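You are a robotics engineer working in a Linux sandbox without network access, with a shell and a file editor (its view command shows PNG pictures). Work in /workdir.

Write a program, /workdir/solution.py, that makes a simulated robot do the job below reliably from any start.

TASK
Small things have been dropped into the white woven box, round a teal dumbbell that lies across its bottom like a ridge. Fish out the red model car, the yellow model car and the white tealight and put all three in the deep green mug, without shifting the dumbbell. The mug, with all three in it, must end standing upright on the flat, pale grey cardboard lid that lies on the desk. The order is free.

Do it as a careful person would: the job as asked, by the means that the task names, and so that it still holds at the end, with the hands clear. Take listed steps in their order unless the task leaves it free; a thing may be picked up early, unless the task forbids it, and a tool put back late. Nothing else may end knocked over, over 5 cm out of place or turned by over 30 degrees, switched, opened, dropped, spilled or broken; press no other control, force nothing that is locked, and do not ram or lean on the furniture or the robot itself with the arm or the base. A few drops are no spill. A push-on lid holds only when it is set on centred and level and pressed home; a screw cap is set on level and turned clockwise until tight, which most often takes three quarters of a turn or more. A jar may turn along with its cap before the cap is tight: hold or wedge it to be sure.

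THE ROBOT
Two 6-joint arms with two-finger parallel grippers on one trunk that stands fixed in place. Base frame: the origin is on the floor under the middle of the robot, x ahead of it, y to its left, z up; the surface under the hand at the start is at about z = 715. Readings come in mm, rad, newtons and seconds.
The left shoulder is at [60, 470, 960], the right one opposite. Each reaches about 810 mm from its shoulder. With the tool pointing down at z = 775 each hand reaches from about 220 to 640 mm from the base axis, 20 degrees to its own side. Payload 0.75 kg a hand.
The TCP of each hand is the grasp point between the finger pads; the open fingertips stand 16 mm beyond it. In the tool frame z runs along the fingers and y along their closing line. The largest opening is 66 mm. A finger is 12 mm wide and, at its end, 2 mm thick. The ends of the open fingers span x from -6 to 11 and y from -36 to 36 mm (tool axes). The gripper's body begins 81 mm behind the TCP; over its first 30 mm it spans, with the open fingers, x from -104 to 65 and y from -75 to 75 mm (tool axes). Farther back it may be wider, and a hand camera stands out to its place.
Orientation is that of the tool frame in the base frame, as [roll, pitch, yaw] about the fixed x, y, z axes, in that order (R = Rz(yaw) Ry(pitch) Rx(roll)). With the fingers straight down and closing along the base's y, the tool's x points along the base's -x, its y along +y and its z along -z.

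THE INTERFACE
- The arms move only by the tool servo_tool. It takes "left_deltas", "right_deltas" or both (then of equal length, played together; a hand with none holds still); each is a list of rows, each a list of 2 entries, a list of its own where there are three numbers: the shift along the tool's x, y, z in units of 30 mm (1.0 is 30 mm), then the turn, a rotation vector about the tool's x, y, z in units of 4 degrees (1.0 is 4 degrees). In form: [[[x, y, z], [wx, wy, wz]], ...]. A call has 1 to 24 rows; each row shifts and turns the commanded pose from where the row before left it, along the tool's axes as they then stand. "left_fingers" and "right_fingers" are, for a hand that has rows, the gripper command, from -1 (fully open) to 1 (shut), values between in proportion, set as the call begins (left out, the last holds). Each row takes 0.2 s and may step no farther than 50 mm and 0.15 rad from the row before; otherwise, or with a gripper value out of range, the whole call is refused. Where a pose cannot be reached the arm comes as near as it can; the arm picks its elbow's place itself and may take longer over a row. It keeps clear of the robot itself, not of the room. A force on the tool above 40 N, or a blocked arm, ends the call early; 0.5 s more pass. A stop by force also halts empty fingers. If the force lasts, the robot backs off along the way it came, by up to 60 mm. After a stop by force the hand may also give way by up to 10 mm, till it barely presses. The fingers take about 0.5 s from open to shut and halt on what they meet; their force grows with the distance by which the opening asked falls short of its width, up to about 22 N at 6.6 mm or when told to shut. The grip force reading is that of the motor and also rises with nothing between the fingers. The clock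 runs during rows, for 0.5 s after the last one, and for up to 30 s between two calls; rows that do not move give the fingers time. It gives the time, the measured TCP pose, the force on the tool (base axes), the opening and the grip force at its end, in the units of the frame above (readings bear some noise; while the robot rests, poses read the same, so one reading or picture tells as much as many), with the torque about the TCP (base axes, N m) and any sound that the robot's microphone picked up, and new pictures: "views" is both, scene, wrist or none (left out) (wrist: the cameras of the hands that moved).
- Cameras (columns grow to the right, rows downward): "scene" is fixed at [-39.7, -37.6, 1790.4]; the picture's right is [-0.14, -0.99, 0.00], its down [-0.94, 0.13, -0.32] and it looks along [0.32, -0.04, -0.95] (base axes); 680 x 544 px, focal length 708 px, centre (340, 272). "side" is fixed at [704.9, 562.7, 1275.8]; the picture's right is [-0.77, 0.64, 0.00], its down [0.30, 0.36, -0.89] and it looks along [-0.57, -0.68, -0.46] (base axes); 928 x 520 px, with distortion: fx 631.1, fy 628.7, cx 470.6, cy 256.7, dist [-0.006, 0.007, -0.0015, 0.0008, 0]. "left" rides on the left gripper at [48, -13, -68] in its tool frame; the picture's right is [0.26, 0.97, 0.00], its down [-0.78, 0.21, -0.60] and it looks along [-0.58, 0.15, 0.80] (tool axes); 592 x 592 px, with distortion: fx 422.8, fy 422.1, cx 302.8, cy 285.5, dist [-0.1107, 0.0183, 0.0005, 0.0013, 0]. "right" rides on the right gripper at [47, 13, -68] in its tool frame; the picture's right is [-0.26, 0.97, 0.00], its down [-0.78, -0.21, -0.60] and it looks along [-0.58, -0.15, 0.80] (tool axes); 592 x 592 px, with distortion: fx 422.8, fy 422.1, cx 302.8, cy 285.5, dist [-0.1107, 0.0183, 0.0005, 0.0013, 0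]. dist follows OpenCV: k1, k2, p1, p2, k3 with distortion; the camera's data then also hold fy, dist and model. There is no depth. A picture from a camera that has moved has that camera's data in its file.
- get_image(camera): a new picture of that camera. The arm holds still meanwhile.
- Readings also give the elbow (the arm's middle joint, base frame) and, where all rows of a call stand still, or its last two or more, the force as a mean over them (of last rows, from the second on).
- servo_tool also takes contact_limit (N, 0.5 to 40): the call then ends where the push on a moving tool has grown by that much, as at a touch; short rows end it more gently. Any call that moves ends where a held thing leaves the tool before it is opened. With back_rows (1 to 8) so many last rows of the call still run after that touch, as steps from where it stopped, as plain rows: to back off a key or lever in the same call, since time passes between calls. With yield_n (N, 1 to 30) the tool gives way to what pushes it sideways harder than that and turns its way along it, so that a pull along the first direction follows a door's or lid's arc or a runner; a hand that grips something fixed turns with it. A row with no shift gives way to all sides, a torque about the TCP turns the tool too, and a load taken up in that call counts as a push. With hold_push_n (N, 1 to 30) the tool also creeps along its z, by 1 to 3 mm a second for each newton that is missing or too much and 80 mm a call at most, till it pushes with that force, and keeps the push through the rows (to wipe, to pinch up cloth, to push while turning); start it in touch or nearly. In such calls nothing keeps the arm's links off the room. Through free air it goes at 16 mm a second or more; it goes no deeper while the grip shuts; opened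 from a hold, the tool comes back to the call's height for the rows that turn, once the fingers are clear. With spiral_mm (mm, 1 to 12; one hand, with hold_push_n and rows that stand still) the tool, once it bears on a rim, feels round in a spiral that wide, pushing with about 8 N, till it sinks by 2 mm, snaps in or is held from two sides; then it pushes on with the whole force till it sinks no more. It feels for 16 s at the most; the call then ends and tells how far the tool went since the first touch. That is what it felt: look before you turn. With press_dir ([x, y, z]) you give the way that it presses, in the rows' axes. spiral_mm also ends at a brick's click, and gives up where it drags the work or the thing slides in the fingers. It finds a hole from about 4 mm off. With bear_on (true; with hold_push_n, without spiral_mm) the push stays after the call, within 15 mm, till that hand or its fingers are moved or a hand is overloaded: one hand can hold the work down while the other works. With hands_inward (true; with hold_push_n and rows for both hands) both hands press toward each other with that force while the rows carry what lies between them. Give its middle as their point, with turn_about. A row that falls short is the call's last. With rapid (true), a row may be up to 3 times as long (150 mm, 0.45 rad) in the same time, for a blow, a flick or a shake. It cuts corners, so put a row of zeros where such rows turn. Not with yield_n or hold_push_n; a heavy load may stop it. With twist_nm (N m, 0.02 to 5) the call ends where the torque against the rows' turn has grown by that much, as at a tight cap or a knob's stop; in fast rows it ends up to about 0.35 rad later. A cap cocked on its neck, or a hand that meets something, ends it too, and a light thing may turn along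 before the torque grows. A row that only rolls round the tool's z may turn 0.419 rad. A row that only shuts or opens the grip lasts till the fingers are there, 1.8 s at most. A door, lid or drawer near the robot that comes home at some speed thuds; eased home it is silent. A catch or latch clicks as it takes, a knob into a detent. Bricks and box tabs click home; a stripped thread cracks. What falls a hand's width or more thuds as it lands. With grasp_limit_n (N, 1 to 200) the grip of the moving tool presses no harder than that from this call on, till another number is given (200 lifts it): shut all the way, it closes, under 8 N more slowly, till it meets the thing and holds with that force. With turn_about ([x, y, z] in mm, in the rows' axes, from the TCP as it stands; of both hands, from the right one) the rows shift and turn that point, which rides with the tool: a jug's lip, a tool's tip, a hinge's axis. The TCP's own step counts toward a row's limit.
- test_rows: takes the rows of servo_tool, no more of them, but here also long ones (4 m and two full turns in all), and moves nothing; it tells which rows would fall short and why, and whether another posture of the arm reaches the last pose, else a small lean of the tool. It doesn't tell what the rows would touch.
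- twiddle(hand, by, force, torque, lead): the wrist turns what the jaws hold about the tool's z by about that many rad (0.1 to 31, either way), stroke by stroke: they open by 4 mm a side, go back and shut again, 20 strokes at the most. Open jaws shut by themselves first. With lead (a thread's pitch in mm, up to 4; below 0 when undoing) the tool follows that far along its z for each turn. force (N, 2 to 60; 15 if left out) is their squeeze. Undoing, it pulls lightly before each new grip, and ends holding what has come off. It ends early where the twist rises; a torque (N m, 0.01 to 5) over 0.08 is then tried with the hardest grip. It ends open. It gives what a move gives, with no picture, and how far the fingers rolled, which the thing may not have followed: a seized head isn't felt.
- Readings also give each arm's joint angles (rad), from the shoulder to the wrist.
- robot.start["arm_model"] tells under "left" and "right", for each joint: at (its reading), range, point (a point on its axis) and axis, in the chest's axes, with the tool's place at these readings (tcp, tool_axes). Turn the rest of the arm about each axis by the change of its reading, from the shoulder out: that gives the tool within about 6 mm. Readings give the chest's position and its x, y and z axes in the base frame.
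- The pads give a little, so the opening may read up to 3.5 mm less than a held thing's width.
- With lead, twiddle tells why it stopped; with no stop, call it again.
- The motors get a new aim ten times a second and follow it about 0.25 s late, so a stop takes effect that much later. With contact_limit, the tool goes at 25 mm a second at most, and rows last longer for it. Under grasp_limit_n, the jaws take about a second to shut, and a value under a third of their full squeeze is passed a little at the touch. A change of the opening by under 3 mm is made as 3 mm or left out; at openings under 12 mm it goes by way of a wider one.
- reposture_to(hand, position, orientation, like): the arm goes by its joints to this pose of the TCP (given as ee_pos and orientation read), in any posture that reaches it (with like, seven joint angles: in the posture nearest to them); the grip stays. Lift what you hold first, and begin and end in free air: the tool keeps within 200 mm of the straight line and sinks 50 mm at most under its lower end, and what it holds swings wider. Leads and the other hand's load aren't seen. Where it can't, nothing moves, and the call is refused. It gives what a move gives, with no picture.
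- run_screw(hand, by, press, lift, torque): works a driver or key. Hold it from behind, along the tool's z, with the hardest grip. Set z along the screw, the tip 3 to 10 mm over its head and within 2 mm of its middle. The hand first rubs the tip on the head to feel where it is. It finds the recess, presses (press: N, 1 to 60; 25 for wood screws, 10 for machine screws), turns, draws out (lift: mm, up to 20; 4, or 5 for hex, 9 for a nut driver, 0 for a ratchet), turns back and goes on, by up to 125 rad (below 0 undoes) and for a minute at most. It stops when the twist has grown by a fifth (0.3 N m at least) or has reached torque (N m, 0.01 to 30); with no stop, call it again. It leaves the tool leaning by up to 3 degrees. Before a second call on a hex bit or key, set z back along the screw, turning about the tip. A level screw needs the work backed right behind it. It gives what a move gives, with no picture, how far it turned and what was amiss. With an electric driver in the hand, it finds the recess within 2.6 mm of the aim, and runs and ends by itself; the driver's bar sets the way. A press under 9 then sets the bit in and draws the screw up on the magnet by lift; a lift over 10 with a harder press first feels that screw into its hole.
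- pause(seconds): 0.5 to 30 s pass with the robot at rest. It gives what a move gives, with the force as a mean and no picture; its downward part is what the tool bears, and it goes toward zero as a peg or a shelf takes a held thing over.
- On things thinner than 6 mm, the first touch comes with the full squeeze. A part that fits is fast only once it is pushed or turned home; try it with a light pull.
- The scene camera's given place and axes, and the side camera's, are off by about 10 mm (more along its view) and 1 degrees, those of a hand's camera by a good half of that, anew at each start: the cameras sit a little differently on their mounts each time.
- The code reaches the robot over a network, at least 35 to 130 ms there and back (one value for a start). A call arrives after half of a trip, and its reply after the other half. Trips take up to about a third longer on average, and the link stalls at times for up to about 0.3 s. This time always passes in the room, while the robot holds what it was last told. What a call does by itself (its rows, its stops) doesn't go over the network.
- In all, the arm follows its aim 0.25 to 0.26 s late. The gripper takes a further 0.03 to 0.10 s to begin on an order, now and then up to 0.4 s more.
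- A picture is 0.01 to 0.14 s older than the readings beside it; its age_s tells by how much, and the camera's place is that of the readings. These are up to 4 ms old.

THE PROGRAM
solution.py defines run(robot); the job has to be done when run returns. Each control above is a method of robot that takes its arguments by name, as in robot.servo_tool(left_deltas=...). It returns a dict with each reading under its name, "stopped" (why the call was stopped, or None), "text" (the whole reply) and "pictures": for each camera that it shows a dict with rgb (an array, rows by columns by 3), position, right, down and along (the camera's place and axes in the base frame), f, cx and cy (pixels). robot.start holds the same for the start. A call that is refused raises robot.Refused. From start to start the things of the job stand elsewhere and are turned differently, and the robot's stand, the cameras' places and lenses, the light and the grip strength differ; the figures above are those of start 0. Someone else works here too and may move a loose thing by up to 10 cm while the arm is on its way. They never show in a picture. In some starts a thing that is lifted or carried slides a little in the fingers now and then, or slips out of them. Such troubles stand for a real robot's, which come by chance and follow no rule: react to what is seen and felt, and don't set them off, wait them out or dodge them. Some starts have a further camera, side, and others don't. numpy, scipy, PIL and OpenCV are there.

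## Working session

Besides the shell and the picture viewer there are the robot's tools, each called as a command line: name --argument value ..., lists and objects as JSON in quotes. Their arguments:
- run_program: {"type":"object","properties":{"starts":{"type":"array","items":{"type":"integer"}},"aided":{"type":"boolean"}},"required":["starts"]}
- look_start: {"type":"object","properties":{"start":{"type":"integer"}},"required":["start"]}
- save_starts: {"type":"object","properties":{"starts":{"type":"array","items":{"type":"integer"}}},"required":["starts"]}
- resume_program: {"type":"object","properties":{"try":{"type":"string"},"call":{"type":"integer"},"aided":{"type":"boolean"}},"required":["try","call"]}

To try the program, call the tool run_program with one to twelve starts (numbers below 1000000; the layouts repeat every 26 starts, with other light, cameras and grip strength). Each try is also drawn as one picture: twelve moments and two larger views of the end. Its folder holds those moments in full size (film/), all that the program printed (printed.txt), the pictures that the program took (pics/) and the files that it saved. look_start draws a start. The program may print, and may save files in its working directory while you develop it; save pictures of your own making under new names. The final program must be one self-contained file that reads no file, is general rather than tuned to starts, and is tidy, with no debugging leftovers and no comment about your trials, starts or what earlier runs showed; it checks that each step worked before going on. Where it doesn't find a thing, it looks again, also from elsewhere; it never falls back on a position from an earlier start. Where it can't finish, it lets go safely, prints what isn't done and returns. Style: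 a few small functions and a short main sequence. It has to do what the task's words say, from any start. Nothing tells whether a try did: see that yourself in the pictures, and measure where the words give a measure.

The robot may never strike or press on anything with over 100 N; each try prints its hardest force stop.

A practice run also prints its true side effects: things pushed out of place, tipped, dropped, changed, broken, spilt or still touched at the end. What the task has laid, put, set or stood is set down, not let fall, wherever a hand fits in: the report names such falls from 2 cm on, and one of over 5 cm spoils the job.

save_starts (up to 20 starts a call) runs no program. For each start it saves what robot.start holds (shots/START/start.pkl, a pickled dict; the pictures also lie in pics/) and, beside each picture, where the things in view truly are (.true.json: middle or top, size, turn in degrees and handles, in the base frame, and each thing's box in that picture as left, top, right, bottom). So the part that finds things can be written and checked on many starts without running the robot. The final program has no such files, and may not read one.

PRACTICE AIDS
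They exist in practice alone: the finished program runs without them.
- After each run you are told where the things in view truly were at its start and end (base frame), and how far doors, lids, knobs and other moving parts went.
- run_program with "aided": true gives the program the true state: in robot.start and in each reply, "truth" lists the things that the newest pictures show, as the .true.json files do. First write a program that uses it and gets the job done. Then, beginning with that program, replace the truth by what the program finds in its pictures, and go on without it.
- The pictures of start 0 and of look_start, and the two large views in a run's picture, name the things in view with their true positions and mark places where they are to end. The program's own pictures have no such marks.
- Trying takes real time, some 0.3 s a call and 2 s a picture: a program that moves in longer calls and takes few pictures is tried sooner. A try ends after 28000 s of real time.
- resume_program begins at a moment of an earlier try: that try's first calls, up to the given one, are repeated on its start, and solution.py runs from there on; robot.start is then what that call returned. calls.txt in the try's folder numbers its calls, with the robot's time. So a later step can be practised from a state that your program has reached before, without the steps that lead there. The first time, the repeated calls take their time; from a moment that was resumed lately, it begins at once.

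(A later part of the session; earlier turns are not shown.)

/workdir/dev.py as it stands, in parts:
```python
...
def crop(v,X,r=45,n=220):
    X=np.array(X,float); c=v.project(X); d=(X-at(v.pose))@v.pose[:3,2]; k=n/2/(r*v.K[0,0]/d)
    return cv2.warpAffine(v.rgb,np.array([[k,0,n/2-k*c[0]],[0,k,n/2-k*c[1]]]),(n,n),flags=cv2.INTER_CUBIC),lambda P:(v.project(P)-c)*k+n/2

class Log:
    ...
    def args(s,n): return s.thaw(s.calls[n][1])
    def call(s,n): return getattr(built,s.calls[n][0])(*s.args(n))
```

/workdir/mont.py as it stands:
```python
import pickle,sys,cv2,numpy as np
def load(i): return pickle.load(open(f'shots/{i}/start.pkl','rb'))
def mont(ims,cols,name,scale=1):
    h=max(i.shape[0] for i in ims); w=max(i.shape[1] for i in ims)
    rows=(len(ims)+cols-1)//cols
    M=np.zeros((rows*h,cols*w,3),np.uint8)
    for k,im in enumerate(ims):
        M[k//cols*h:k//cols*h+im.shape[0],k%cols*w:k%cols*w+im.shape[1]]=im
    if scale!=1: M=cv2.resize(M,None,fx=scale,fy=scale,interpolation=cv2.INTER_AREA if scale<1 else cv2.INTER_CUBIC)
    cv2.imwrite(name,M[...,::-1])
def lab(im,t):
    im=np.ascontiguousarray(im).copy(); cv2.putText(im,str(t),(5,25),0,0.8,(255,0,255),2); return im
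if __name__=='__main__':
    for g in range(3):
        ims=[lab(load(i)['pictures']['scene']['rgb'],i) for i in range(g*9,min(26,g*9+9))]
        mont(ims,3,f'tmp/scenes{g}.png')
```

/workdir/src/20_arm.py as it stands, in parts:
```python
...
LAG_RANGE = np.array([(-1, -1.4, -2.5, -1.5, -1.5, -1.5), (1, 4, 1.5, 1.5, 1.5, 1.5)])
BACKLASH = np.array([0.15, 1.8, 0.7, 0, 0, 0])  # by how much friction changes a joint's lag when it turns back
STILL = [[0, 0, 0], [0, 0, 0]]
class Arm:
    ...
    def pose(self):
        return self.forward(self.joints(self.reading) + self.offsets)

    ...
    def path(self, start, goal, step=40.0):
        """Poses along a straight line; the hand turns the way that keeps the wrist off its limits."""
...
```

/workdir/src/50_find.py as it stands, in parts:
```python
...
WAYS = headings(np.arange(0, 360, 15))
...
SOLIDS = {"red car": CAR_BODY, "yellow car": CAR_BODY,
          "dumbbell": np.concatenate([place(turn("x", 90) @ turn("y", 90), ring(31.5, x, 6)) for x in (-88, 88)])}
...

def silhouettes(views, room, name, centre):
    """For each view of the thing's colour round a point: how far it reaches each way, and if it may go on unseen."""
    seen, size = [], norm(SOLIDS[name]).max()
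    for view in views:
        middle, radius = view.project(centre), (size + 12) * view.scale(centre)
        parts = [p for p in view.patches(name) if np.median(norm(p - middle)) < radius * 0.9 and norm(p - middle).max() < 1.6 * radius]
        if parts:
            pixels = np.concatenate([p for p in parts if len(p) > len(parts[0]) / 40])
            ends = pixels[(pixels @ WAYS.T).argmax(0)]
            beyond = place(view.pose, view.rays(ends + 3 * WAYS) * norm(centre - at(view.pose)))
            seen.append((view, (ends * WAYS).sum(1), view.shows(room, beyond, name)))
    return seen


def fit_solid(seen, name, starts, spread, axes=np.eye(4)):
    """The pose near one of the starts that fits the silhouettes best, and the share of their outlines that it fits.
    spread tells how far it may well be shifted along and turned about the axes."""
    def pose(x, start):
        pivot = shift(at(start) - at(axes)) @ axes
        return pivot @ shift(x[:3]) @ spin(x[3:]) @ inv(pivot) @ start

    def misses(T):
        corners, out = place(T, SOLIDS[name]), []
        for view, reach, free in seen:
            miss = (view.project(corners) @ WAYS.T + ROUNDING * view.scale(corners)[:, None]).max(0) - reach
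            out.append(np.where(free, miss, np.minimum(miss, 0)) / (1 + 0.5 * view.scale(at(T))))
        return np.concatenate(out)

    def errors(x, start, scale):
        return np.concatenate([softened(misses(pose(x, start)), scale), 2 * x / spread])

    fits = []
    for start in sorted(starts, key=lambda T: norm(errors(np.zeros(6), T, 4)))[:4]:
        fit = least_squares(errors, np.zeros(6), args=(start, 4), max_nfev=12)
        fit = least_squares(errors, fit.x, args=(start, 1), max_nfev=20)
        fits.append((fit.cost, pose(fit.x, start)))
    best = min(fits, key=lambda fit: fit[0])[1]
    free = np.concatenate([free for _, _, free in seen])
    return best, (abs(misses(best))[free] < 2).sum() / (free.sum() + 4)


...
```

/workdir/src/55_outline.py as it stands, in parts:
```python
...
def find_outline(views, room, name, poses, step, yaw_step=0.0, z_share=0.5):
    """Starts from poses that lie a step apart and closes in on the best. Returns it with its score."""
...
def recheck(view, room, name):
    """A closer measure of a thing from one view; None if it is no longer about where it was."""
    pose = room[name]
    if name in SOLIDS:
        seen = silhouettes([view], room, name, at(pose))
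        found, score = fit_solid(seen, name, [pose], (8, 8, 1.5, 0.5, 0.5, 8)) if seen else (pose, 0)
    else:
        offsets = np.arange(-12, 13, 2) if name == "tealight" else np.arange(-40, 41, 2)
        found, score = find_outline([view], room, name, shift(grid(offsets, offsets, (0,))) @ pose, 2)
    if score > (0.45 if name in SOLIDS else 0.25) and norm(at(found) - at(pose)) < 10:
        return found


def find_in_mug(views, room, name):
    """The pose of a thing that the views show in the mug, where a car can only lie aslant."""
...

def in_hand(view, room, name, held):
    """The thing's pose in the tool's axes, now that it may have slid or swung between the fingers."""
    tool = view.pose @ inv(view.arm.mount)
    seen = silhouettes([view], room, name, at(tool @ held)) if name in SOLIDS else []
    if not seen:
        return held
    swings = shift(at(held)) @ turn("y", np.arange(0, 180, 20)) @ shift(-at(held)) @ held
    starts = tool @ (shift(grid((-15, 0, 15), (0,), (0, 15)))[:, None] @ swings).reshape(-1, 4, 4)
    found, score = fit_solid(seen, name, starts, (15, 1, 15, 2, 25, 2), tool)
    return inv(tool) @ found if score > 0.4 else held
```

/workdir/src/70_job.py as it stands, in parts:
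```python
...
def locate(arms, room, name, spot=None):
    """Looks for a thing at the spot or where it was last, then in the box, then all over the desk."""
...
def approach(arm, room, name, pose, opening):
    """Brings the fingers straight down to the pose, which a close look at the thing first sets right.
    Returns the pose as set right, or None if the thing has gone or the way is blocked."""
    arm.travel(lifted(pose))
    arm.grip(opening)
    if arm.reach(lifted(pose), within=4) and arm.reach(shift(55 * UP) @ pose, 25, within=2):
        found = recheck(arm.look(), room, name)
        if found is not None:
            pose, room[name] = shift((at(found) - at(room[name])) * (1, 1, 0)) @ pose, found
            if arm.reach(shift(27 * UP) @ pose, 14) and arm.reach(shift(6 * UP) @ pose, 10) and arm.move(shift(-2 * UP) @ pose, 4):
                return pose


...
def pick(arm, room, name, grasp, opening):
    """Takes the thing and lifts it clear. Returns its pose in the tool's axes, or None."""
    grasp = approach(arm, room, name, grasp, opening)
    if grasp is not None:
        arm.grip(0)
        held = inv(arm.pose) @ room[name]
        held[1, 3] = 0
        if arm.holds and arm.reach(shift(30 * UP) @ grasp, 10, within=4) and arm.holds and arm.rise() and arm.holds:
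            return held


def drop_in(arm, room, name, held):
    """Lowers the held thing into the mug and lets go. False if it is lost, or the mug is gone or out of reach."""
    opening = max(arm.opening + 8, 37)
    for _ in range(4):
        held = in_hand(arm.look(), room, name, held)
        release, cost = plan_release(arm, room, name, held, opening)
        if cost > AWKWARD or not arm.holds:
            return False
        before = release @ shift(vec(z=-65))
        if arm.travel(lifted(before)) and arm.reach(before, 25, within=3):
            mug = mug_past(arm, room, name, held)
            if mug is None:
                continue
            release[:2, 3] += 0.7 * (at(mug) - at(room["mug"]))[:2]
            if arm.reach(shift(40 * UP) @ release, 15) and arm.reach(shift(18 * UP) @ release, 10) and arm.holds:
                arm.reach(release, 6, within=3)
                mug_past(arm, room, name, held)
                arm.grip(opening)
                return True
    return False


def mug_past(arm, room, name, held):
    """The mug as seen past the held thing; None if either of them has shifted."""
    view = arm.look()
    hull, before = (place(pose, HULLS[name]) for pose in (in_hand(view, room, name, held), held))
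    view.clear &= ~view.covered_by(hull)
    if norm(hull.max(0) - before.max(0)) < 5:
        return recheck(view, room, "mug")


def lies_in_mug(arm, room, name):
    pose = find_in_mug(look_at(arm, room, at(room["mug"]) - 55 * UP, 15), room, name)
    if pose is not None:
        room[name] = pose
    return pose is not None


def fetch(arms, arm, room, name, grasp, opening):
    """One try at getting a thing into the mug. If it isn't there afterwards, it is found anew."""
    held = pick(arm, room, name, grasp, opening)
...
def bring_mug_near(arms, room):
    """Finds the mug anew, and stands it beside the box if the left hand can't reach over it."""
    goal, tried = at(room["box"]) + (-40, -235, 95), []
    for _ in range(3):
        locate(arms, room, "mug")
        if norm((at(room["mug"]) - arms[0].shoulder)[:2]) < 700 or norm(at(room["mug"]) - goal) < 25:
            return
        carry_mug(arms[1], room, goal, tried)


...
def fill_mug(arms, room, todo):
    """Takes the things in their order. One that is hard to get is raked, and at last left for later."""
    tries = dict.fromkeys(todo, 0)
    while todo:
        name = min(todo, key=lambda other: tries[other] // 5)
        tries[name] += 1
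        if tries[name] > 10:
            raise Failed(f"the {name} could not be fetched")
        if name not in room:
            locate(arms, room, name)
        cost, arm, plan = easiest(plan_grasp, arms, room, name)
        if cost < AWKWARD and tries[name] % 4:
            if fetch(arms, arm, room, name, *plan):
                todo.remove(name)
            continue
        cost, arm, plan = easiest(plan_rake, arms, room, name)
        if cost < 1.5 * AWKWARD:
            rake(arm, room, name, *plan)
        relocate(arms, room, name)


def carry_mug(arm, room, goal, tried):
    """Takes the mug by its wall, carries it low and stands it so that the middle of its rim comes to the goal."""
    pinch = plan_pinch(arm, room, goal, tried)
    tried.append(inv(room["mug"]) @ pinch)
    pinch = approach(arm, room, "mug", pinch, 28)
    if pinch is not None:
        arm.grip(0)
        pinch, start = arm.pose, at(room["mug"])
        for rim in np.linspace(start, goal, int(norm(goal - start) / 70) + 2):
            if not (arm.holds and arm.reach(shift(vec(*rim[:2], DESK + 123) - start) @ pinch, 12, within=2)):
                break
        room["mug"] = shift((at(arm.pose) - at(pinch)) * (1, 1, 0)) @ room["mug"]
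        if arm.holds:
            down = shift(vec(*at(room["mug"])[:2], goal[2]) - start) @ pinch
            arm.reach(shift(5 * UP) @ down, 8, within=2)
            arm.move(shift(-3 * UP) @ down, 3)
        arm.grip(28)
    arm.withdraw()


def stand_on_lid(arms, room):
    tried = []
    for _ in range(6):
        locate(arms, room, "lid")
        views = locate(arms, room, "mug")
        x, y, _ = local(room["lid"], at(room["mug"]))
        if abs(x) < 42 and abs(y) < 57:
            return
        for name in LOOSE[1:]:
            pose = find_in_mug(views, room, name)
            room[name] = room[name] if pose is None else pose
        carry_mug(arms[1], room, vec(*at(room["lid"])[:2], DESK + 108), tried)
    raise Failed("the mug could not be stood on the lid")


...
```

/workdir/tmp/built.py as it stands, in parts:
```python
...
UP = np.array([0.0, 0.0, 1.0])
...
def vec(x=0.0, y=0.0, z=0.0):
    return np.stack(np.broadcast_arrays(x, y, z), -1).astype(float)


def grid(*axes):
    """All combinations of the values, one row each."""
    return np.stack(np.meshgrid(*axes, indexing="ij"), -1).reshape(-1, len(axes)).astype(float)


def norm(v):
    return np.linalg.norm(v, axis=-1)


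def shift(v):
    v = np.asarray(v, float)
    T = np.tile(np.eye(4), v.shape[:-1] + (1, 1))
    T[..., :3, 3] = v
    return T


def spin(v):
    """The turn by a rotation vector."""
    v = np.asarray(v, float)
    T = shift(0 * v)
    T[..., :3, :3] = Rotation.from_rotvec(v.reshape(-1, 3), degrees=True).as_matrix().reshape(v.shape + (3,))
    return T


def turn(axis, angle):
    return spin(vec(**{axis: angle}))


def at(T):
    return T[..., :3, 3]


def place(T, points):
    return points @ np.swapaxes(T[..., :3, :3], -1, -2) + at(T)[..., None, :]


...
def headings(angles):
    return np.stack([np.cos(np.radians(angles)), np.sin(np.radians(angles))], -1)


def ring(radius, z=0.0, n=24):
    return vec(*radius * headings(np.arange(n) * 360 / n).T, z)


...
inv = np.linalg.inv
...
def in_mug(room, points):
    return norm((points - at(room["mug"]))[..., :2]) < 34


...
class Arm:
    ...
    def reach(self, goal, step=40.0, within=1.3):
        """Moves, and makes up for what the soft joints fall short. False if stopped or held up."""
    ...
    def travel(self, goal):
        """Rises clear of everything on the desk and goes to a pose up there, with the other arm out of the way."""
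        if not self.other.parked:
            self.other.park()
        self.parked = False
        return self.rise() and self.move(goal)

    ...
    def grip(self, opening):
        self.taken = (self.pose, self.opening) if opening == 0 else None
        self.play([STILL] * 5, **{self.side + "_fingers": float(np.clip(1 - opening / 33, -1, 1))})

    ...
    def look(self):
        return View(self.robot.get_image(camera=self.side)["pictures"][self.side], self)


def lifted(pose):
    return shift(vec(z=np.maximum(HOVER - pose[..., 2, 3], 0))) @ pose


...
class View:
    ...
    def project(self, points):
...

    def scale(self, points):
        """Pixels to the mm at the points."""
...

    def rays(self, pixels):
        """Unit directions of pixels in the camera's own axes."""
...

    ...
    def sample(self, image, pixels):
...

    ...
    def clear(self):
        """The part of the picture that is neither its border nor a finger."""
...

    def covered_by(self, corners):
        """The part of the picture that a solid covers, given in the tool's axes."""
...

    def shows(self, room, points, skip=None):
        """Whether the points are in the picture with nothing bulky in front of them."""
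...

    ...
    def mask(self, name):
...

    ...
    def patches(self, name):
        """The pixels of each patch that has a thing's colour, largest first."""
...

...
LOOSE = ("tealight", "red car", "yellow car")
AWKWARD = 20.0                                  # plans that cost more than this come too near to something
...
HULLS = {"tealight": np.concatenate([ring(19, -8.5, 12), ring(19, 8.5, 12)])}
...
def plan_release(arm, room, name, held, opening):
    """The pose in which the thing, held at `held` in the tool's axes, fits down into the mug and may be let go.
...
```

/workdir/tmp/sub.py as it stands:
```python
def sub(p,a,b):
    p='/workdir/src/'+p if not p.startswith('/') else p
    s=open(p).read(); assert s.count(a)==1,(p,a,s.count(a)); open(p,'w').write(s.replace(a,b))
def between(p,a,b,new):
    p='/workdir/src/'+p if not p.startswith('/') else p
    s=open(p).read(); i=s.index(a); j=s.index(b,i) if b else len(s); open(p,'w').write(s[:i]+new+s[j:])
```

View /workdir/tmp/o.png

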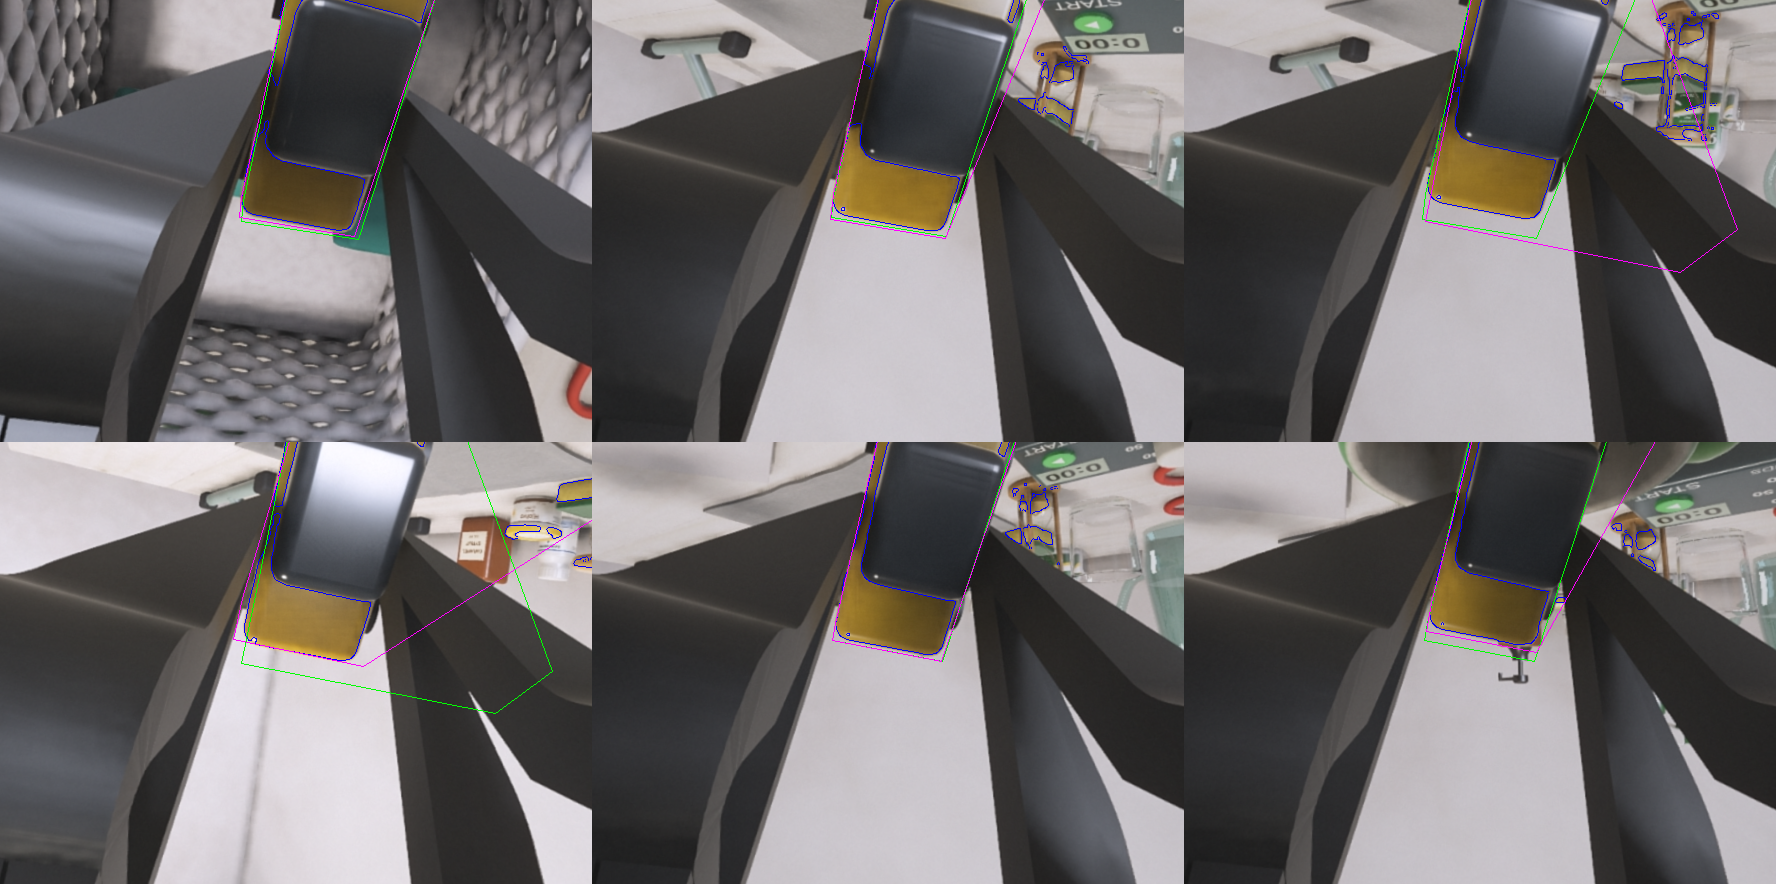

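```bash
cd /workdir && cat > tmp/e1.py <<'E'
import sys; sys.path.insert(0,'/workdir/tmp')
from sub import *
sub('20_arm.py','[0.15, 1.8, 0.7, 0, 0, 0]','[0.15, 2.0, 0.7, 0, 0, 0]')
between('50_find.py','def silhouettes(','def fit_solid','''def silhouettes(views, room, name, centre, region=None):
    """For each view of the thing's colour round a point, or in a region of the picture: how far it reaches each way,
    and whether it ends there in plain sight."""
    seen, size = [], norm(SOLIDS[name]).max()
    for view in views:
        middle, radius = view.project(centre), (size + 12) * view.scale(centre)
        parts = [p for p in view.patches(name) if np.median(norm(p - middle)) < 0.9 * radius and norm(p - middle).max() < 1.6 * radius]
        parts = [p for p in parts if region is None or view.sample(region, p).mean() > 0.4]
        if parts:
            pixels = np.concatenate([p for p in parts if len(p) > len(parts[0]) / 40])
            ends = pixels[(pixels @ WAYS.T).argmax(0)]
            beyond = place(view.pose, view.rays(ends + 3 * WAYS) * norm(centre - at(view.pose)))
            seen.append((view, (ends * WAYS).sum(1), view.shows(room, beyond, name)))
    return seen


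''')
between('55_outline.py','def in_hand(',None,'''def in_hand(view, room, name, held):
    """The thing's pose in the tool's axes, now that it may have slid or swung between the fingers."""
    if name not in SOLIDS:
        return held
    tool, region = view.pose @ inv(view.arm.mount), view.covered_by(place(held, SOLIDS[name] * (1.15, 1.4, 8)))
    seen = silhouettes([view], room, name, at(tool @ held), region)
    swings = shift(at(held)) @ turn("y", np.arange(0, 180, 20)) @ shift(-at(held)) @ held
    starts = tool @ (shift(grid((-15, 0, 15), (0,), (0, 15)))[:, None] @ swings).reshape(-1, 4, 4)
    found, score = fit_solid(seen, name, starts, (15, 1, 15, 2, 25, 2), tool) if seen else (None, 0)
    return inv(tool) @ found if score > 0.4 else held
''')
E
python tmp/e1.py && cat > tmp/t31.py <<'E'
import sys,os; sys.path.insert(0,'/workdir')
from dev import *
import re
for d in sorted(glob.glob('/workdir/runs/01[1-4]_start*')):
    if not os.path.exists(d+'/log.pkl'): continue
    r,s=int(d.split('/')[-1][:3]),int(d.split('start')[1])
    L=Log(r,s)
    for n,(f,a) in enumerate(L.calls):
        if f=='in_hand' and a[2]!='tealight':
            v,room,name,held=L.args(n); h=L.call(n)
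            tool=v.pose@inv(v.arm.mount); T=tool@h
            tr=min(v.truth.get('model car',[]),key=lambda t:norm(np.array(t['centre'])-at(T)),default=None)
            d=norm(place(h,HULLS[name]).max(0)-place(held,HULLS[name]).max(0))
            tilt=np.degrees(np.arccos(abs(T[2,2])))
            e=np.array(tr['centre'])-at(T) if tr else None
            dt=min(tr['tilt'],180-tr['tilt'])-tilt
            if d>3 or abs(dt)>6: print(r,s,n,name,'shift %.1f'%d,at(held),at(h),'err',e,'dtilt %.0f'%dt)
E
python tmp/t31.py
```

```text
11 27 27 yellow car shift 3.7 [ 2.6 -0.2  4.5] [ 3.7 -0.3  7.7] err [-3.7  0.7  4.9] dtilt 0
11 28 22 red car shift 1.2 [0.9 0.  9. ] [ 1.7 -0.3  7.4] err [ 1.6 -0.6  3.7] dtilt -13
11 28 24 red car shift 0.8 [ 1.7 -0.3  7.4] [ 1.3 -0.7  7.3] err [0.3 0.2 0.8] dtilt -8
11 33 20 red car shift 3.1 [ 3.6 -0.4  9.9] [ 4.2 -0.4 12.6] err [4.  2.9 3.7] dtilt 3
11 35 18 red car shift 5.3 [ 2.7  0.  10.2] [4.1 0.  6.2] err [ 0.8 -4.   3.3] dtilt -2
11 36 23 red car shift 3.9 [-1.2  0.   7.6] [ 2.1 -0.4  6.2] err [-7.8 -2.8  0.9] dtilt 0
11 36 30 yellow car shift 3.7 [5.7 0.  7.7] [ 6.3 -0.3  5. ] err [-7.3 -2.9  1.5] dtilt -2
11 46 18 red car shift 5.0 [2.4 0.  8.8] [ 4.4 -0.1  5.1] err [-1.2  4.   0.6] dtilt -0
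11 46 20 red car shift 5.0 [ 4.4 -0.1  5.1] [5.9 0.  9. ] err [-0.3  5.4  0.3] dtilt 3
11 46 22 red car shift 5.1 [ 4.4 -0.1  5.1] [5.9 0.  9. ] err [-0.3  5.3 -0.6] dtilt 3
14 53 127 yellow car shift 3.3 [ 4.4  0.  14.4] [ 1.7 -0.1 13.2] err [-1.5  0.4  5.2] dtilt -2
14 57 63 red car shift 4.8 [ 2.9  0.  13.7] [-1.5 -0.1 10.7] err [-1.5  0.5  0.7] dtilt -50
14 57 65 red car shift 1.9 [-1.5 -0.1 10.7] [-1.4 -0.1  9.3] err [ 2.2 -0.  -1.2] dtilt -36
14 57 67 red car shift 0.0 [-1.5 -0.1 10.7] [-1.5 -0.1 10.7] err [ 2.   0.7 -3.1] dtilt -41
14 59 103 yellow car shift 10.3 [ 5.1 -0.5  4.5] [ 6.8 -0.5 11.5] err [2.9 4.5 3.9] dtilt -1
14 59 104 yellow car shift 10.3 [ 5.1 -0.5  4.5] [ 6.8 -0.5 11.5] err [2.9 4.5 3.9] dtilt -1
14 59 106 yellow car shift 15.7 [ 27.1  -1.2 -12.5] [ 6.8 -0.9 10.9] err [3.4 4.2 3. ] dtilt -1
14 59 107 yellow car shift 15.7 [ 27.1  -1.2 -12.5] [ 6.8 -0.9 10.9] err [3.4 4.2 2. ] dtilt -1
14 59 121 yellow car shift 8.0 [ 3.5 -0.3 15.3] [ 3.7 -0.4 21.2] err [0.1 5.5 5.5] dtilt -10
```

```bash
cd /workdir && cat > tmp/t30.py <<'E'
import sys; sys.path.insert(0,'/workdir')
from dev import *
ims=[]
for r,s,n in ((14,57,63),(14,57,65),(14,57,67),(11,28,22),(11,46,20),(14,59,121)):
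    L=Log(r,s)
    v,room,name,held=L.args(n)
    f=L.call(n)
    im=v.rgb.copy(); m=v.mask(name); 
    e=cv2.Canny(m.astype(np.uint8)*255,50,100)>0; im[e]=(0,0,255)
    tool=v.pose@inv(v.arm.mount)
    for T,c in((held,(0,255,0)),(f,(255,0,255))):
        p=v.project(place(tool@T,grid((-30,30),(-13.5,13.5),(-4.5,4.5))))
        cv2.polylines(im,[cv2.convexHull(p.astype(np.int32))],True,c,1)
    ims.append(cv2.resize(im[:480,100:],None,fx=.8,fy=.8,interpolation=cv2.INTER_AREA))
cv2.imwrite('/workdir/tmp/o.png',np.vstack([np.hstack(ims[:3]),np.hstack(ims[3:])])[...,::-1])
E
python tmp/t30.py; grep -n "#6[0-7] " runs/014_start57/trace.txt | sed -e 's/  */ /g' | cut -c1-260
```

```text
231: 427 plan_grasp#60 L red car -> (<[370.8 106.3 747.4] y-103 l22,20> 45.98 18.48) 1s 
232: 427 plan_grasp#61 R red car -> (<[368.7 99.8 745.3] y82 l-15,-22> 41.33 795.56) 1s 
239: 443 recheck#62 v71 red car -> <[368.6 102.8 732.6] y83 t2 sx2> 0s TRUE [367. -15. 738.] y119 t163 ; [369. 103. 738.] y-97 t0
250: 452 in_hand#63 v72 red car <[ 2.9 0. 13.7] y167 l23,17> -> <[-1.5 -0.1 10.7] y-167 t22 sx18> 0s TRUE [367. -15. 738.] y119 t163 ; [365. 105. 902.] y-109 t0
251: 452 plan_release#64 L red car <[-1.5 -0.1 10.7] y-167 t22 sx18> 37 -> (<[362.9 -20.6 827.6] y14 l-41,-11> 2.63) 0s 
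254: 460 in_hand#65 v73 red car <[-1.5 -0.1 10.7] y-167 t22 sx18> -> <[-1.4 -0.1 9.3] y-168 t20 sx16> 0s TRUE [367. -15. 738.] y119 t163 ; [329. -29. 871.] y15 t21
256: 460 recheck#66 v73 mug -> <[366.2 -16. 809. ] y-60 t0 sx0> 0s TRUE [366.8 -15.4 810. ] y-61 t0
261: 466 in_hand#67 v74 red car <[-1.5 -0.1 10.7] y-167 t22 sx18> -> <[-1.5 -0.1 10.7] y-167 t22 sx18> 0s TRUE [367. -15. 738.] y119 t163 ; [371. -17. 819.] y14 t18
```

View /workdir/tmp/o.png

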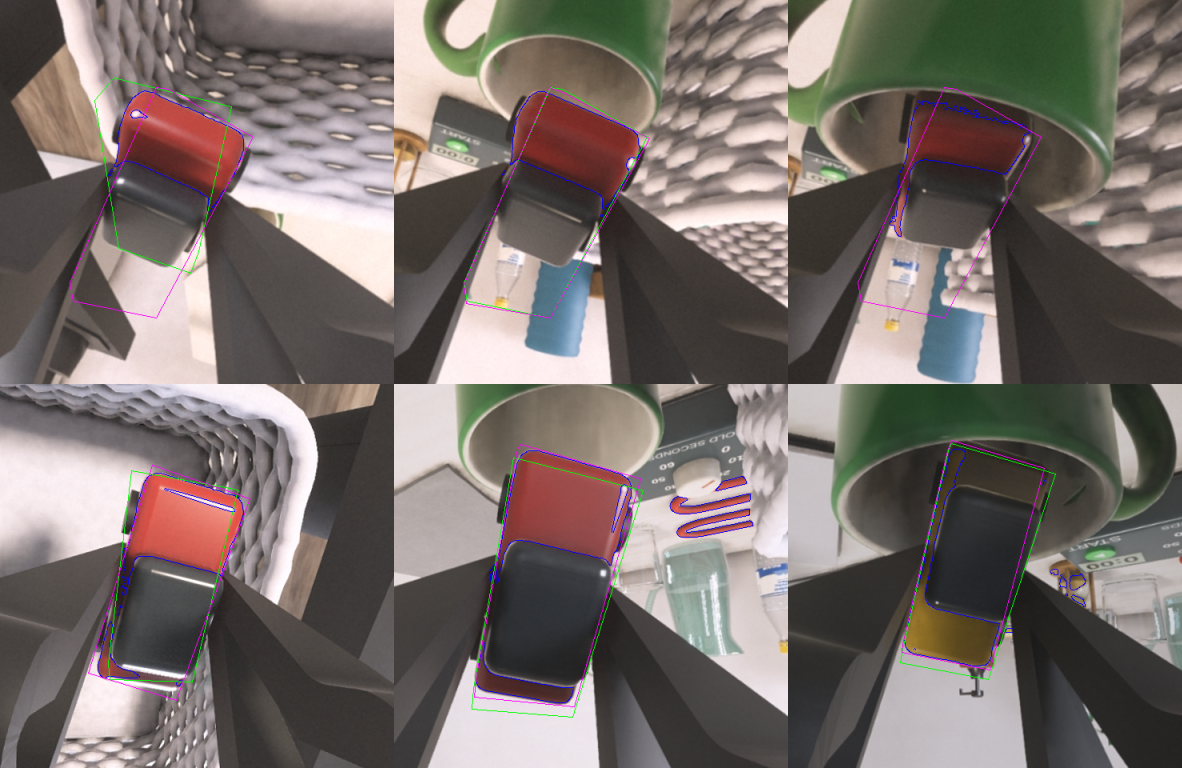

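```bash
cd /workdir && cat > tmp/e2.py <<'E'
import sys; sys.path.insert(0,'/workdir/tmp')
from sub import *
between('55_outline.py','def in_hand(',None,'''def squared(held):
    """The pose in the tool's axes that a thing takes as the fingers shut: midway between them, and square to them."""
    side = held[:3, np.argmax(abs(held[1, :3]))]
    return shift(at(held) * (1, 0, 1)) @ spin(np.degrees(np.cross(side, vec(y=np.sign(side[1]))))) @ shift(-at(held)) @ held


def in_hand(view, room, name, held):
    """A held car's pose in the tool's axes, now that it may have slid between the fingers."""
    if name in SOLIDS:
        tool, region = view.pose @ inv(view.arm.mount), view.covered_by(place(held, SOLIDS[name] * (1.15, 1.4, 8)))
        seen = silhouettes([view], room, name, at(tool @ held), region)
        found, score = fit_solid(seen, name, [tool @ held], (12, 1, 6, 1, 4, 1), tool) if seen else (None, 0)
        if score > 0.4:
            return inv(tool) @ found
    return held
''')
sub('55_outline.py','''    if score > (0.45 if name in SOLIDS else 0.25) and norm(at(found) - at(pose)) < 10:
        return found''','''    if score > (0.45 if name in SOLIDS else 0.25):
        return found''')
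sub('55_outline.py','None if it is no longer about where it was.','None if it is no longer near where it was.')
sub('70_job.py','''        if found is not None:
            pose, room[name] =''','''        if found is not None and norm(at(found) - at(room[name])) < 10:
            pose, room[name] =''')
sub('70_job.py','''        held = inv(arm.pose) @ room[name]
        held[1, 3] = 0
''','''        held = squared(inv(arm.pose) @ room[name])
''')
between('70_job.py','def drop_in(','def lies_in_mug','''def drop_in(arm, room, name, held):
    """Lowers the held thing into the mug and lets go. False if it is lost, or the mug is gone or out of reach."""
    opening, held = max(arm.opening + 8, 37), in_hand(arm.look(), room, name, held)
    for _ in range(4):
        release, cost = plan_release(arm, room, name, held, opening)
        before = release @ shift(vec(z=-65))
        if not (cost < AWKWARD and arm.holds and arm.travel(lifted(before)) and arm.reach(before, 25, within=3)):
            break
        planned, (held, mug) = held, look_past(arm, room, name, held)
        if mug is None:
            break
        off = (at(mug) - at(room["mug"])) * (1, 1, 0)
        if norm(off) > 8 or norm(at(held) - at(planned)) > 6:
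            shift_mug(room, off)
            continue
        release = shift(0.7 * off) @ release
        if arm.reach(shift(40 * UP) @ release, 15) and arm.reach(shift(18 * UP) @ release, 10) and arm.holds:
            arm.reach(release, 6, within=3)
            mug = look_past(arm, room, name, held)[1]
            if mug is not None and norm((at(mug) - at(arm.pose @ held))[:2]) < 20:
                arm.grip(opening)
                return True
    return False


def look_past(arm, room, name, held):
    """The held thing's pose in the tool's axes, and the mug's pose as seen past it."""
    view = arm.look()
    held = in_hand(view, room, name, held)
    view.clear &= ~view.covered_by(place(held, HULLS[name]))
    return held, recheck(view, room, "mug")


def shift_mug(room, way):
    """Notes that the mug has shifted with all that lies in it."""
    for name in [name for name in room if in_mug(room, at(room[name])) and name != "lid"]:
        room[name] = shift(way) @ room[name]


def locate_mug(arms, room):
    last = room["mug"]
    locate(arms, room, "mug")
    found, room["mug"] = room["mug"], last
    shift_mug(room, at(found) - at(last))
    room["mug"] = found


''')
sub('70_job.py','''        locate(arms, room, "mug")
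        if norm((at(room["mug"]) - arms[0]''','''        locate_mug(arms, room)
        if norm((at(room["mug"]) - arms[0]''')
sub('70_job.py','''        room["mug"] = shift((at(arm.pose) - at(pinch)) * (1, 1, 0)) @ room["mug"]
''','''        shift_mug(room, (at(arm.pose) - at(pinch)) * (1, 1, 0))
''')
sub('70_job.py','''        views = locate(arms, room, "mug")
''','''        locate_mug(arms, room)
''')
sub('70_job.py','''        for name in LOOSE[1:]:
            pose = find_in_mug(views, room, name)
            room[name] = room[name] if pose is None else pose
''','')
sub('70_job.py','1.5 * AWKWARD','4 * AWKWARD')
E
python tmp/e2.py && cat > tmp/t31.py <<'E'
import sys,os; sys.path.insert(0,'/workdir')
from dev import *
fo=built.find_outline; S=[]
def g(*a,**k):
    r=fo(*a,**k); S.append(r[1]); return r
built.find_outline=g
R={}
for d in sorted(glob.glob('/workdir/runs/01[1-4]_start*')):
    if not os.path.exists(d+'/log.pkl'): continue
    r,s=int(d.split('/')[-1][:3]),int(d.split('start')[1])
    L=Log(r,s); last=None
    for n,(f,a) in enumerate(L.calls):
        if f=='in_hand':
            v,room,name,held=L.args(n); held=squared(held); h=in_hand(v,room,name,held); last=(v.n,name,h)
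            if name=='tealight': continue
            tool=v.pose@inv(v.arm.mount); T=tool@h
            tr=min(v.truth.get('model car',[]),key=lambda t:norm(np.array(t['centre'])-at(T)),default=None)
            d=norm(at(h)-at(held))
            tilt=np.degrees(np.arccos(abs(T[2,2])))
            e=np.array(tr['centre'])-at(T) if tr else None
            dt=min(tr['tilt'],180-tr['tilt'])-tilt
            if d>3.5 or abs(dt)>6: print(r,s,n,name,'shift %.1f'%d,at(held),at(h),'err',e,'dtilt %.0f'%dt)
        if f=='recheck' and a[2] in('mug','tealight'):
            v,room,name=L.args(n); key='recheck '+name
            if last and last[0]==v.n: v.clear&=~v.covered_by(place(last[2],HULLS[last[1]])); key+=' past'+(' low' if at(v.pose@inv(v.arm.mount))[2]<850 else '')
            S.clear(); p=recheck(v,room,name); R.setdefault(key,[]).append((round(S[0],2),r,s,n,None if p is None else round(norm(at(p)-at(room[name])),1)))
        if f in('find_mug','find_lid'):
            S.clear(); p=L.call(n); R.setdefault(f,[]).append((round(S[0],2),r,s,n))
for k,x in R.items():
    x.sort(key=lambda t:t[0]); print(k,len(x),'median',x[len(x)//2][0],[tuple(float(u) if isinstance(u,np.floating) else u for u in t) for t in x[:9]])
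    if 'recheck' in k: print('   far',[tuple(float(u) if isinstance(u,np.floating) else u for u in t) for t in x if t[4] and t[4]>6])
E
time python tmp/t31.py
```

```text
11 27 18 red car shift 1.3 [ 0.2  0.  13.5] [ 1.3 -0.6 13.1] err [-3.7  0.5  4.7] dtilt -7
11 28 22 red car shift 4.2 [0.9 0.  9. ] [ 1.3 -0.2  4.8] err [ 1.2 -1.6  1.3] dtilt -3
11 28 24 red car shift 0.5 [1.7 0.  7.4] [ 1.2 -0.   7.1] err [ 0.1 -0.3  0.6] dtilt -7
11 31 33 red car shift 1.3 [ 1.3  0.  11.6] [ 2.2 -0.2 10.7] err [-1.8  1.   3.9] dtilt -6
11 33 20 red car shift 3.5 [3.6 0.  9.9] [ 4.  -0.6 13.4] err [3.6 3.6 4.1] dtilt 3
11 36 23 red car shift 3.5 [-1.2  0.   7.6] [ 2.1 -0.2  6.2] err [-7.6 -2.8  1. ] dtilt 0
11 46 20 red car shift 3.6 [4.4 0.  5.1] [ 5.7 -0.3  8.5] err [ 0.1  5.6 -0.1] dtilt 4
11 46 22 red car shift 3.6 [4.4 0.  5.1] [ 5.7 -0.3  8.4] err [ 0.2  5.6 -1.1] dtilt 4
14 57 63 red car shift 1.8 [ 2.9  0.  13.7] [ 2.1 -0.2 15.3] err [-0.5 -1.2  6.2] dtilt -15
14 57 65 red car shift 2.6 [-1.5  0.  10.7] [-0.6  0.1  8.2] err [ 3.5  0.  -1.4] dtilt -37
14 57 67 red car shift 0.0 [-1.5  0.  10.7] [-1.5  0.  10.7] err [ 2.   0.6 -3.1] dtilt -41
14 59 103 yellow car shift 3.8 [5.1 0.  4.5] [ 6.6 -0.6  8. ] err [4.7 2.7 1.5] dtilt 10
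14 59 104 yellow car shift 3.8 [5.1 0.  4.5] [ 6.6 -0.6  8. ] err [4.7 2.7 1.5] dtilt 10
14 59 106 yellow car shift 3.4 [ 27.1   0.  -12.5] [25.3 -0.9 -9.7] err [ 13.7 -21.4   5. ] dtilt 21
14 59 107 yellow car shift 3.4 [ 27.1   0.  -12.5] [25.4 -0.9 -9.7] err [ 13.7 -21.4   4. ] dtilt 21
14 72 68 yellow car shift 2.0 [ 3.9  0.  14.6] [ 5.   0.2 13. ] err [-2.3  2.9  4.4] dtilt -14
find_mug 36 median 0.77 [(0.54, 11, 36, 5), (0.55, 14, 57, 5), (0.57, 11, 31, 5), (0.57, 14, 67, 5), (0.58, 11, 27, 5), (0.59, 11, 33, 5), (0.6, 14, 69, 5), (0.61, 11, 28, 5), (0.61, 11, 46, 5)]
recheck tealight 28 median 0.49 [(0.04, 14, 53, 36, None), (0.19, 14, 53, 8, None), (0.26, 14, 57, 38, 3.7), (0.27, 14, 69, 13, 1.5), (0.44, 11, 28, 8, 1.1), (0.44, 14, 72, 8, 1.0), (0.45, 14, 69, 8, 3.3), (0.45, 14, 72, 40, 1.3), (0.46, 11, 27, 8, 0.6)]
   far []
recheck mug past 37 median 0.67 [(0.55, 11, 35, 21, 3.1), (0.55, 14, 53, 82, 6.1), (0.59, 11, 36, 33, 3.3), (0.59, 14, 53, 130, 8.6), (0.62, 11, 46, 25, 3.3), (0.62, 14, 57, 42, 4.8), (0.64, 11, 27, 21, 2.1), (0.64, 14, 57, 66, 5.1), (0.65, 11, 35, 12, 2.2)]
   far [(0.55, 14, 53, 82, 6.1), (0.59, 14, 53, 130, 8.6), (0.68, 14, 59, 120, 8.8)]
find_lid 31 median 0.65 [(0.31, 11, 28, 34), (0.47, 11, 31, 45), (0.52, 11, 27, 30), (0.56, 14, 53, 134), (0.6, 11, 28, 42), (0.6, 11, 35, 30), (0.61, 14, 59, 124), (0.62, 11, 36, 42), (0.62, 14, 72, 76)]
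recheck mug 11 median 0.63 [(0.47, 11, 29, 36, 0.3), (0.5, 11, 36, 41, 2.7), (0.56, 11, 35, 36, 2.9), (0.62, 14, 59, 112, 2.8), (0.62, 14, 72, 81, 2.2), (0.63, 11, 27, 36, 3.2), (0.63, 11, 28, 41, 2.4), (0.64, 11, 31, 51, 2.1), (0.66, 11, 46, 40, 0.8)]
   far []
recheck mug past low 12 median 0.63 [(0.53, 14, 69, 49, 5.1), (0.57, 14, 57, 44, 3.6), (0.58, 14, 53, 84, 4.9), (0.58, 14, 57, 68, 4.0), (0.59, 14, 59, 66, 3.0), (0.62, 14, 53, 47, 5.5), (0.63, 14, 69, 89, 4.5), (0.64, 14, 59, 33, 3.8), (0.64, 14, 72, 63, 1.8)]
   far []
real	2m7.087s
user	3m24.290s
sys	0m1.723s
```

```bash
cd /workdir && python - <<'E'
import sys; sys.path.insert(0,'/workdir/tmp')
from sub import *
between('55_outline.py','def squared(','def in_hand','''def squared(held):
    """The pose in the tool's axes that a thing takes as the fingers shut: midway between them, and lengthwise along them."""
    length, flat = held[:3, 0], np.array([1, 0, 1])
    return shift(at(held) * flat) @ spin(np.degrees(np.cross(length, length * flat))) @ shift(-at(held)) @ held


''')
sub('55_outline.py','(12, 1, 6, 1, 4, 1)','(12, 1, 6, 2, 4, 2)')
E
cat > tmp/t32.py <<'E'
import sys; sys.path.insert(0,'/workdir')
from dev import *
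ims=[]
for r,s,n in ((14,53,8),(14,53,36),(14,57,38),(14,69,13),(11,28,8),(14,72,8)):
    L=Log(r,s)
    v,room,name=L.args(n)
    pose=room[name]; offsets=np.arange(-12,13,2)
    f,sc=find_outline([v], room, name, shift(grid(offsets, offsets, (0,))) @ pose, 2)
    im,pr=crop(v,at(pose),50,400)
    for T,c in((pose,(0,255,0)),(f,(255,0,255))):
        for p in pr(place(T,ring(18.6,7.5))): cv2.circle(im,tuple(p.astype(int)),1,c,-1)
    print(r,s,n,at(pose),at(f),[ (t['centre'],t['tilt']) for t in v.truth.get('tealight',[])],round(sc,2))
    ims.append(im)
mont(ims,3,'/workdir/tmp/o.png')
E
python tmp/t32.py
```

```text
14 53 8 [371.6  71.  729.8] [369.1  69.7 730.6] [([370.0, 70.0, 731.0], 0)] 0.19
14 53 36 [390.6  38.1 729.8] [403.6  49.  729.9] [([381.0, 61.0, 731.0], 0)] 0.04
14 57 38 [437.8 286.5 731.4] [437.4 283.  730.4] [([498.0, 98.0, 742.0], 90)] 0.26
14 69 13 [368.   10.7 730.3] [368.   12.3 730.4] [([375.0, 13.0, 731.0], 0)] 0.27
11 28 8 [417.8  70.7 730.2] [418.1  70.7 731.3] [([420.0, 70.0, 731.0], 0)] 0.44
14 72 8 [468.   65.5 730. ] [468.9  65.2 729.6] [([470.0, 70.0, 731.0], 0)] 0.44
```

View /workdir/tmp/o.png

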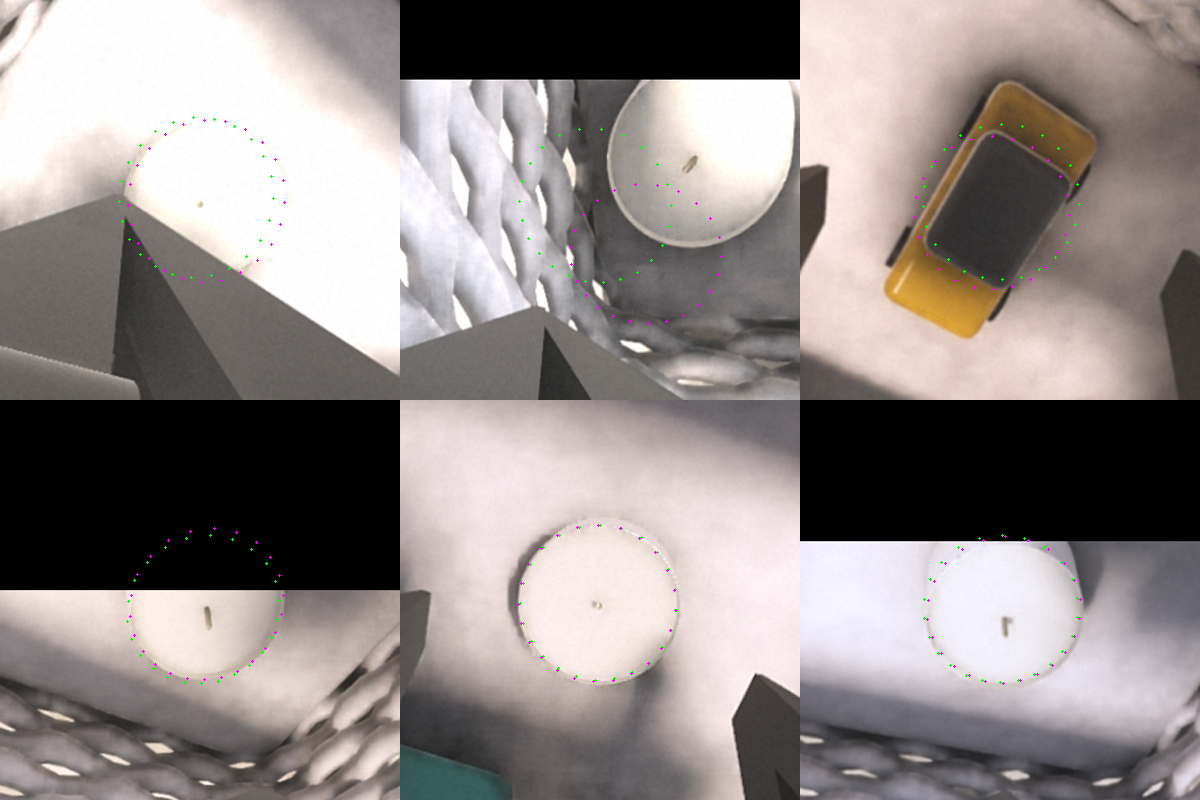

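```bash
cd /workdir && cat > tmp/t33.py <<'E'
import sys,os; sys.path.insert(0,'/workdir')
from dev import *
fo=built.find_outline; S=[]
def g(*a,**k):
    r=fo(*a,**k); S.append(r[1]); return r
built.find_outline=g
R={}; rng=np.random.default_rng(0)
for d in sorted(glob.glob('/workdir/runs/01[1-4]_start*')):
    if not os.path.exists(d+'/log.pkl'): continue
    r,s=int(d.split('/')[-1][:3]),int(d.split('start')[1])
    L=Log(r,s)
    for n,(f,a) in enumerate(L.calls):
        if f=='recheck' and a[2] in('mug','tealight'):
            v,room,name=L.args(n); p0=room[name]
            for k in range(1 if name=='mug' else 3):
                room[name]=shift(vec(*headings(rng.uniform(0,360))*(80 if name=='mug' else 40)))@p0
                S.clear(); p=recheck(v,room,name); R.setdefault(name,[]).append(S[0])
        if f=='find_in_mug' and a[2]=='tealight':
            S.clear(); p=L.call(n); V=L.args(n)[0]; print(r,s,n,'tealight in mug',np.round(S,2).tolist(),None if p is None else at(p),[t['centre'] for t in V[-1].truth.get('tealight',[])])
for k,x in R.items(): print(k,len(x),[round(float(u),2) for u in np.percentile(x,[50,75,90,95,100])])
E
time python tmp/t33.py
```

```text
11 27 13 tealight in mug [0.6] [ 315.6 -117.3  728.5] [[312.0, -118.0, 730.0]]
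11 28 17 tealight in mug [0.53] [378.1 -82.5 730.8] [[380.0, -82.0, 730.0]]
11 29 13 tealight in mug [0.32] [ 385.6 -109.2  732. ] [[386.0, -112.0, 730.0]]
11 31 28 tealight in mug [0.68] [381.3 -19.6 729.4] [[381.0, -21.0, 730.0]]
11 33 13 tealight in mug [0.46] [ 368.2 -168.1  731.3] [[373.0, -166.0, 730.0]]
11 35 13 tealight in mug [0.35] [405.7 -36.8 730. ] [[402.0, -40.0, 730.0]]
11 36 13 tealight in mug [0.74] [ 304.3 -160.   732.9] [[296.0, -161.0, 730.0]]
11 46 13 tealight in mug [0.44] [457.  -84.1 733.2] [[456.0, -82.0, 730.0]]
14 53 48 tealight in mug [0.58] [ 318.8 -117.3  728.2] [[318.0, -118.0, 730.0]]
14 57 45 tealight in mug [-0.15, 0.28] None [[498.0, 98.0, 742.0]]
14 59 34 tealight in mug [0.32] [ 370.5 -159.6  729.3] [[375.0, -157.0, 730.0]]
14 69 50 tealight in mug [0.6] [ 314.6 -168.4  728.5] [[319.0, -167.0, 730.0]]
14 72 47 tealight in mug [0.68] [454.7 -76.6 731.2] [[457.0, -72.0, 730.0]]
tealight 84 [0.1, 0.15, 0.19, 0.23, 0.26]
mug 60 [0.34, 0.42, 0.51, 0.51, 0.53]
real	0m31.631s
user	0m31.456s
sys	0m0.668s
```

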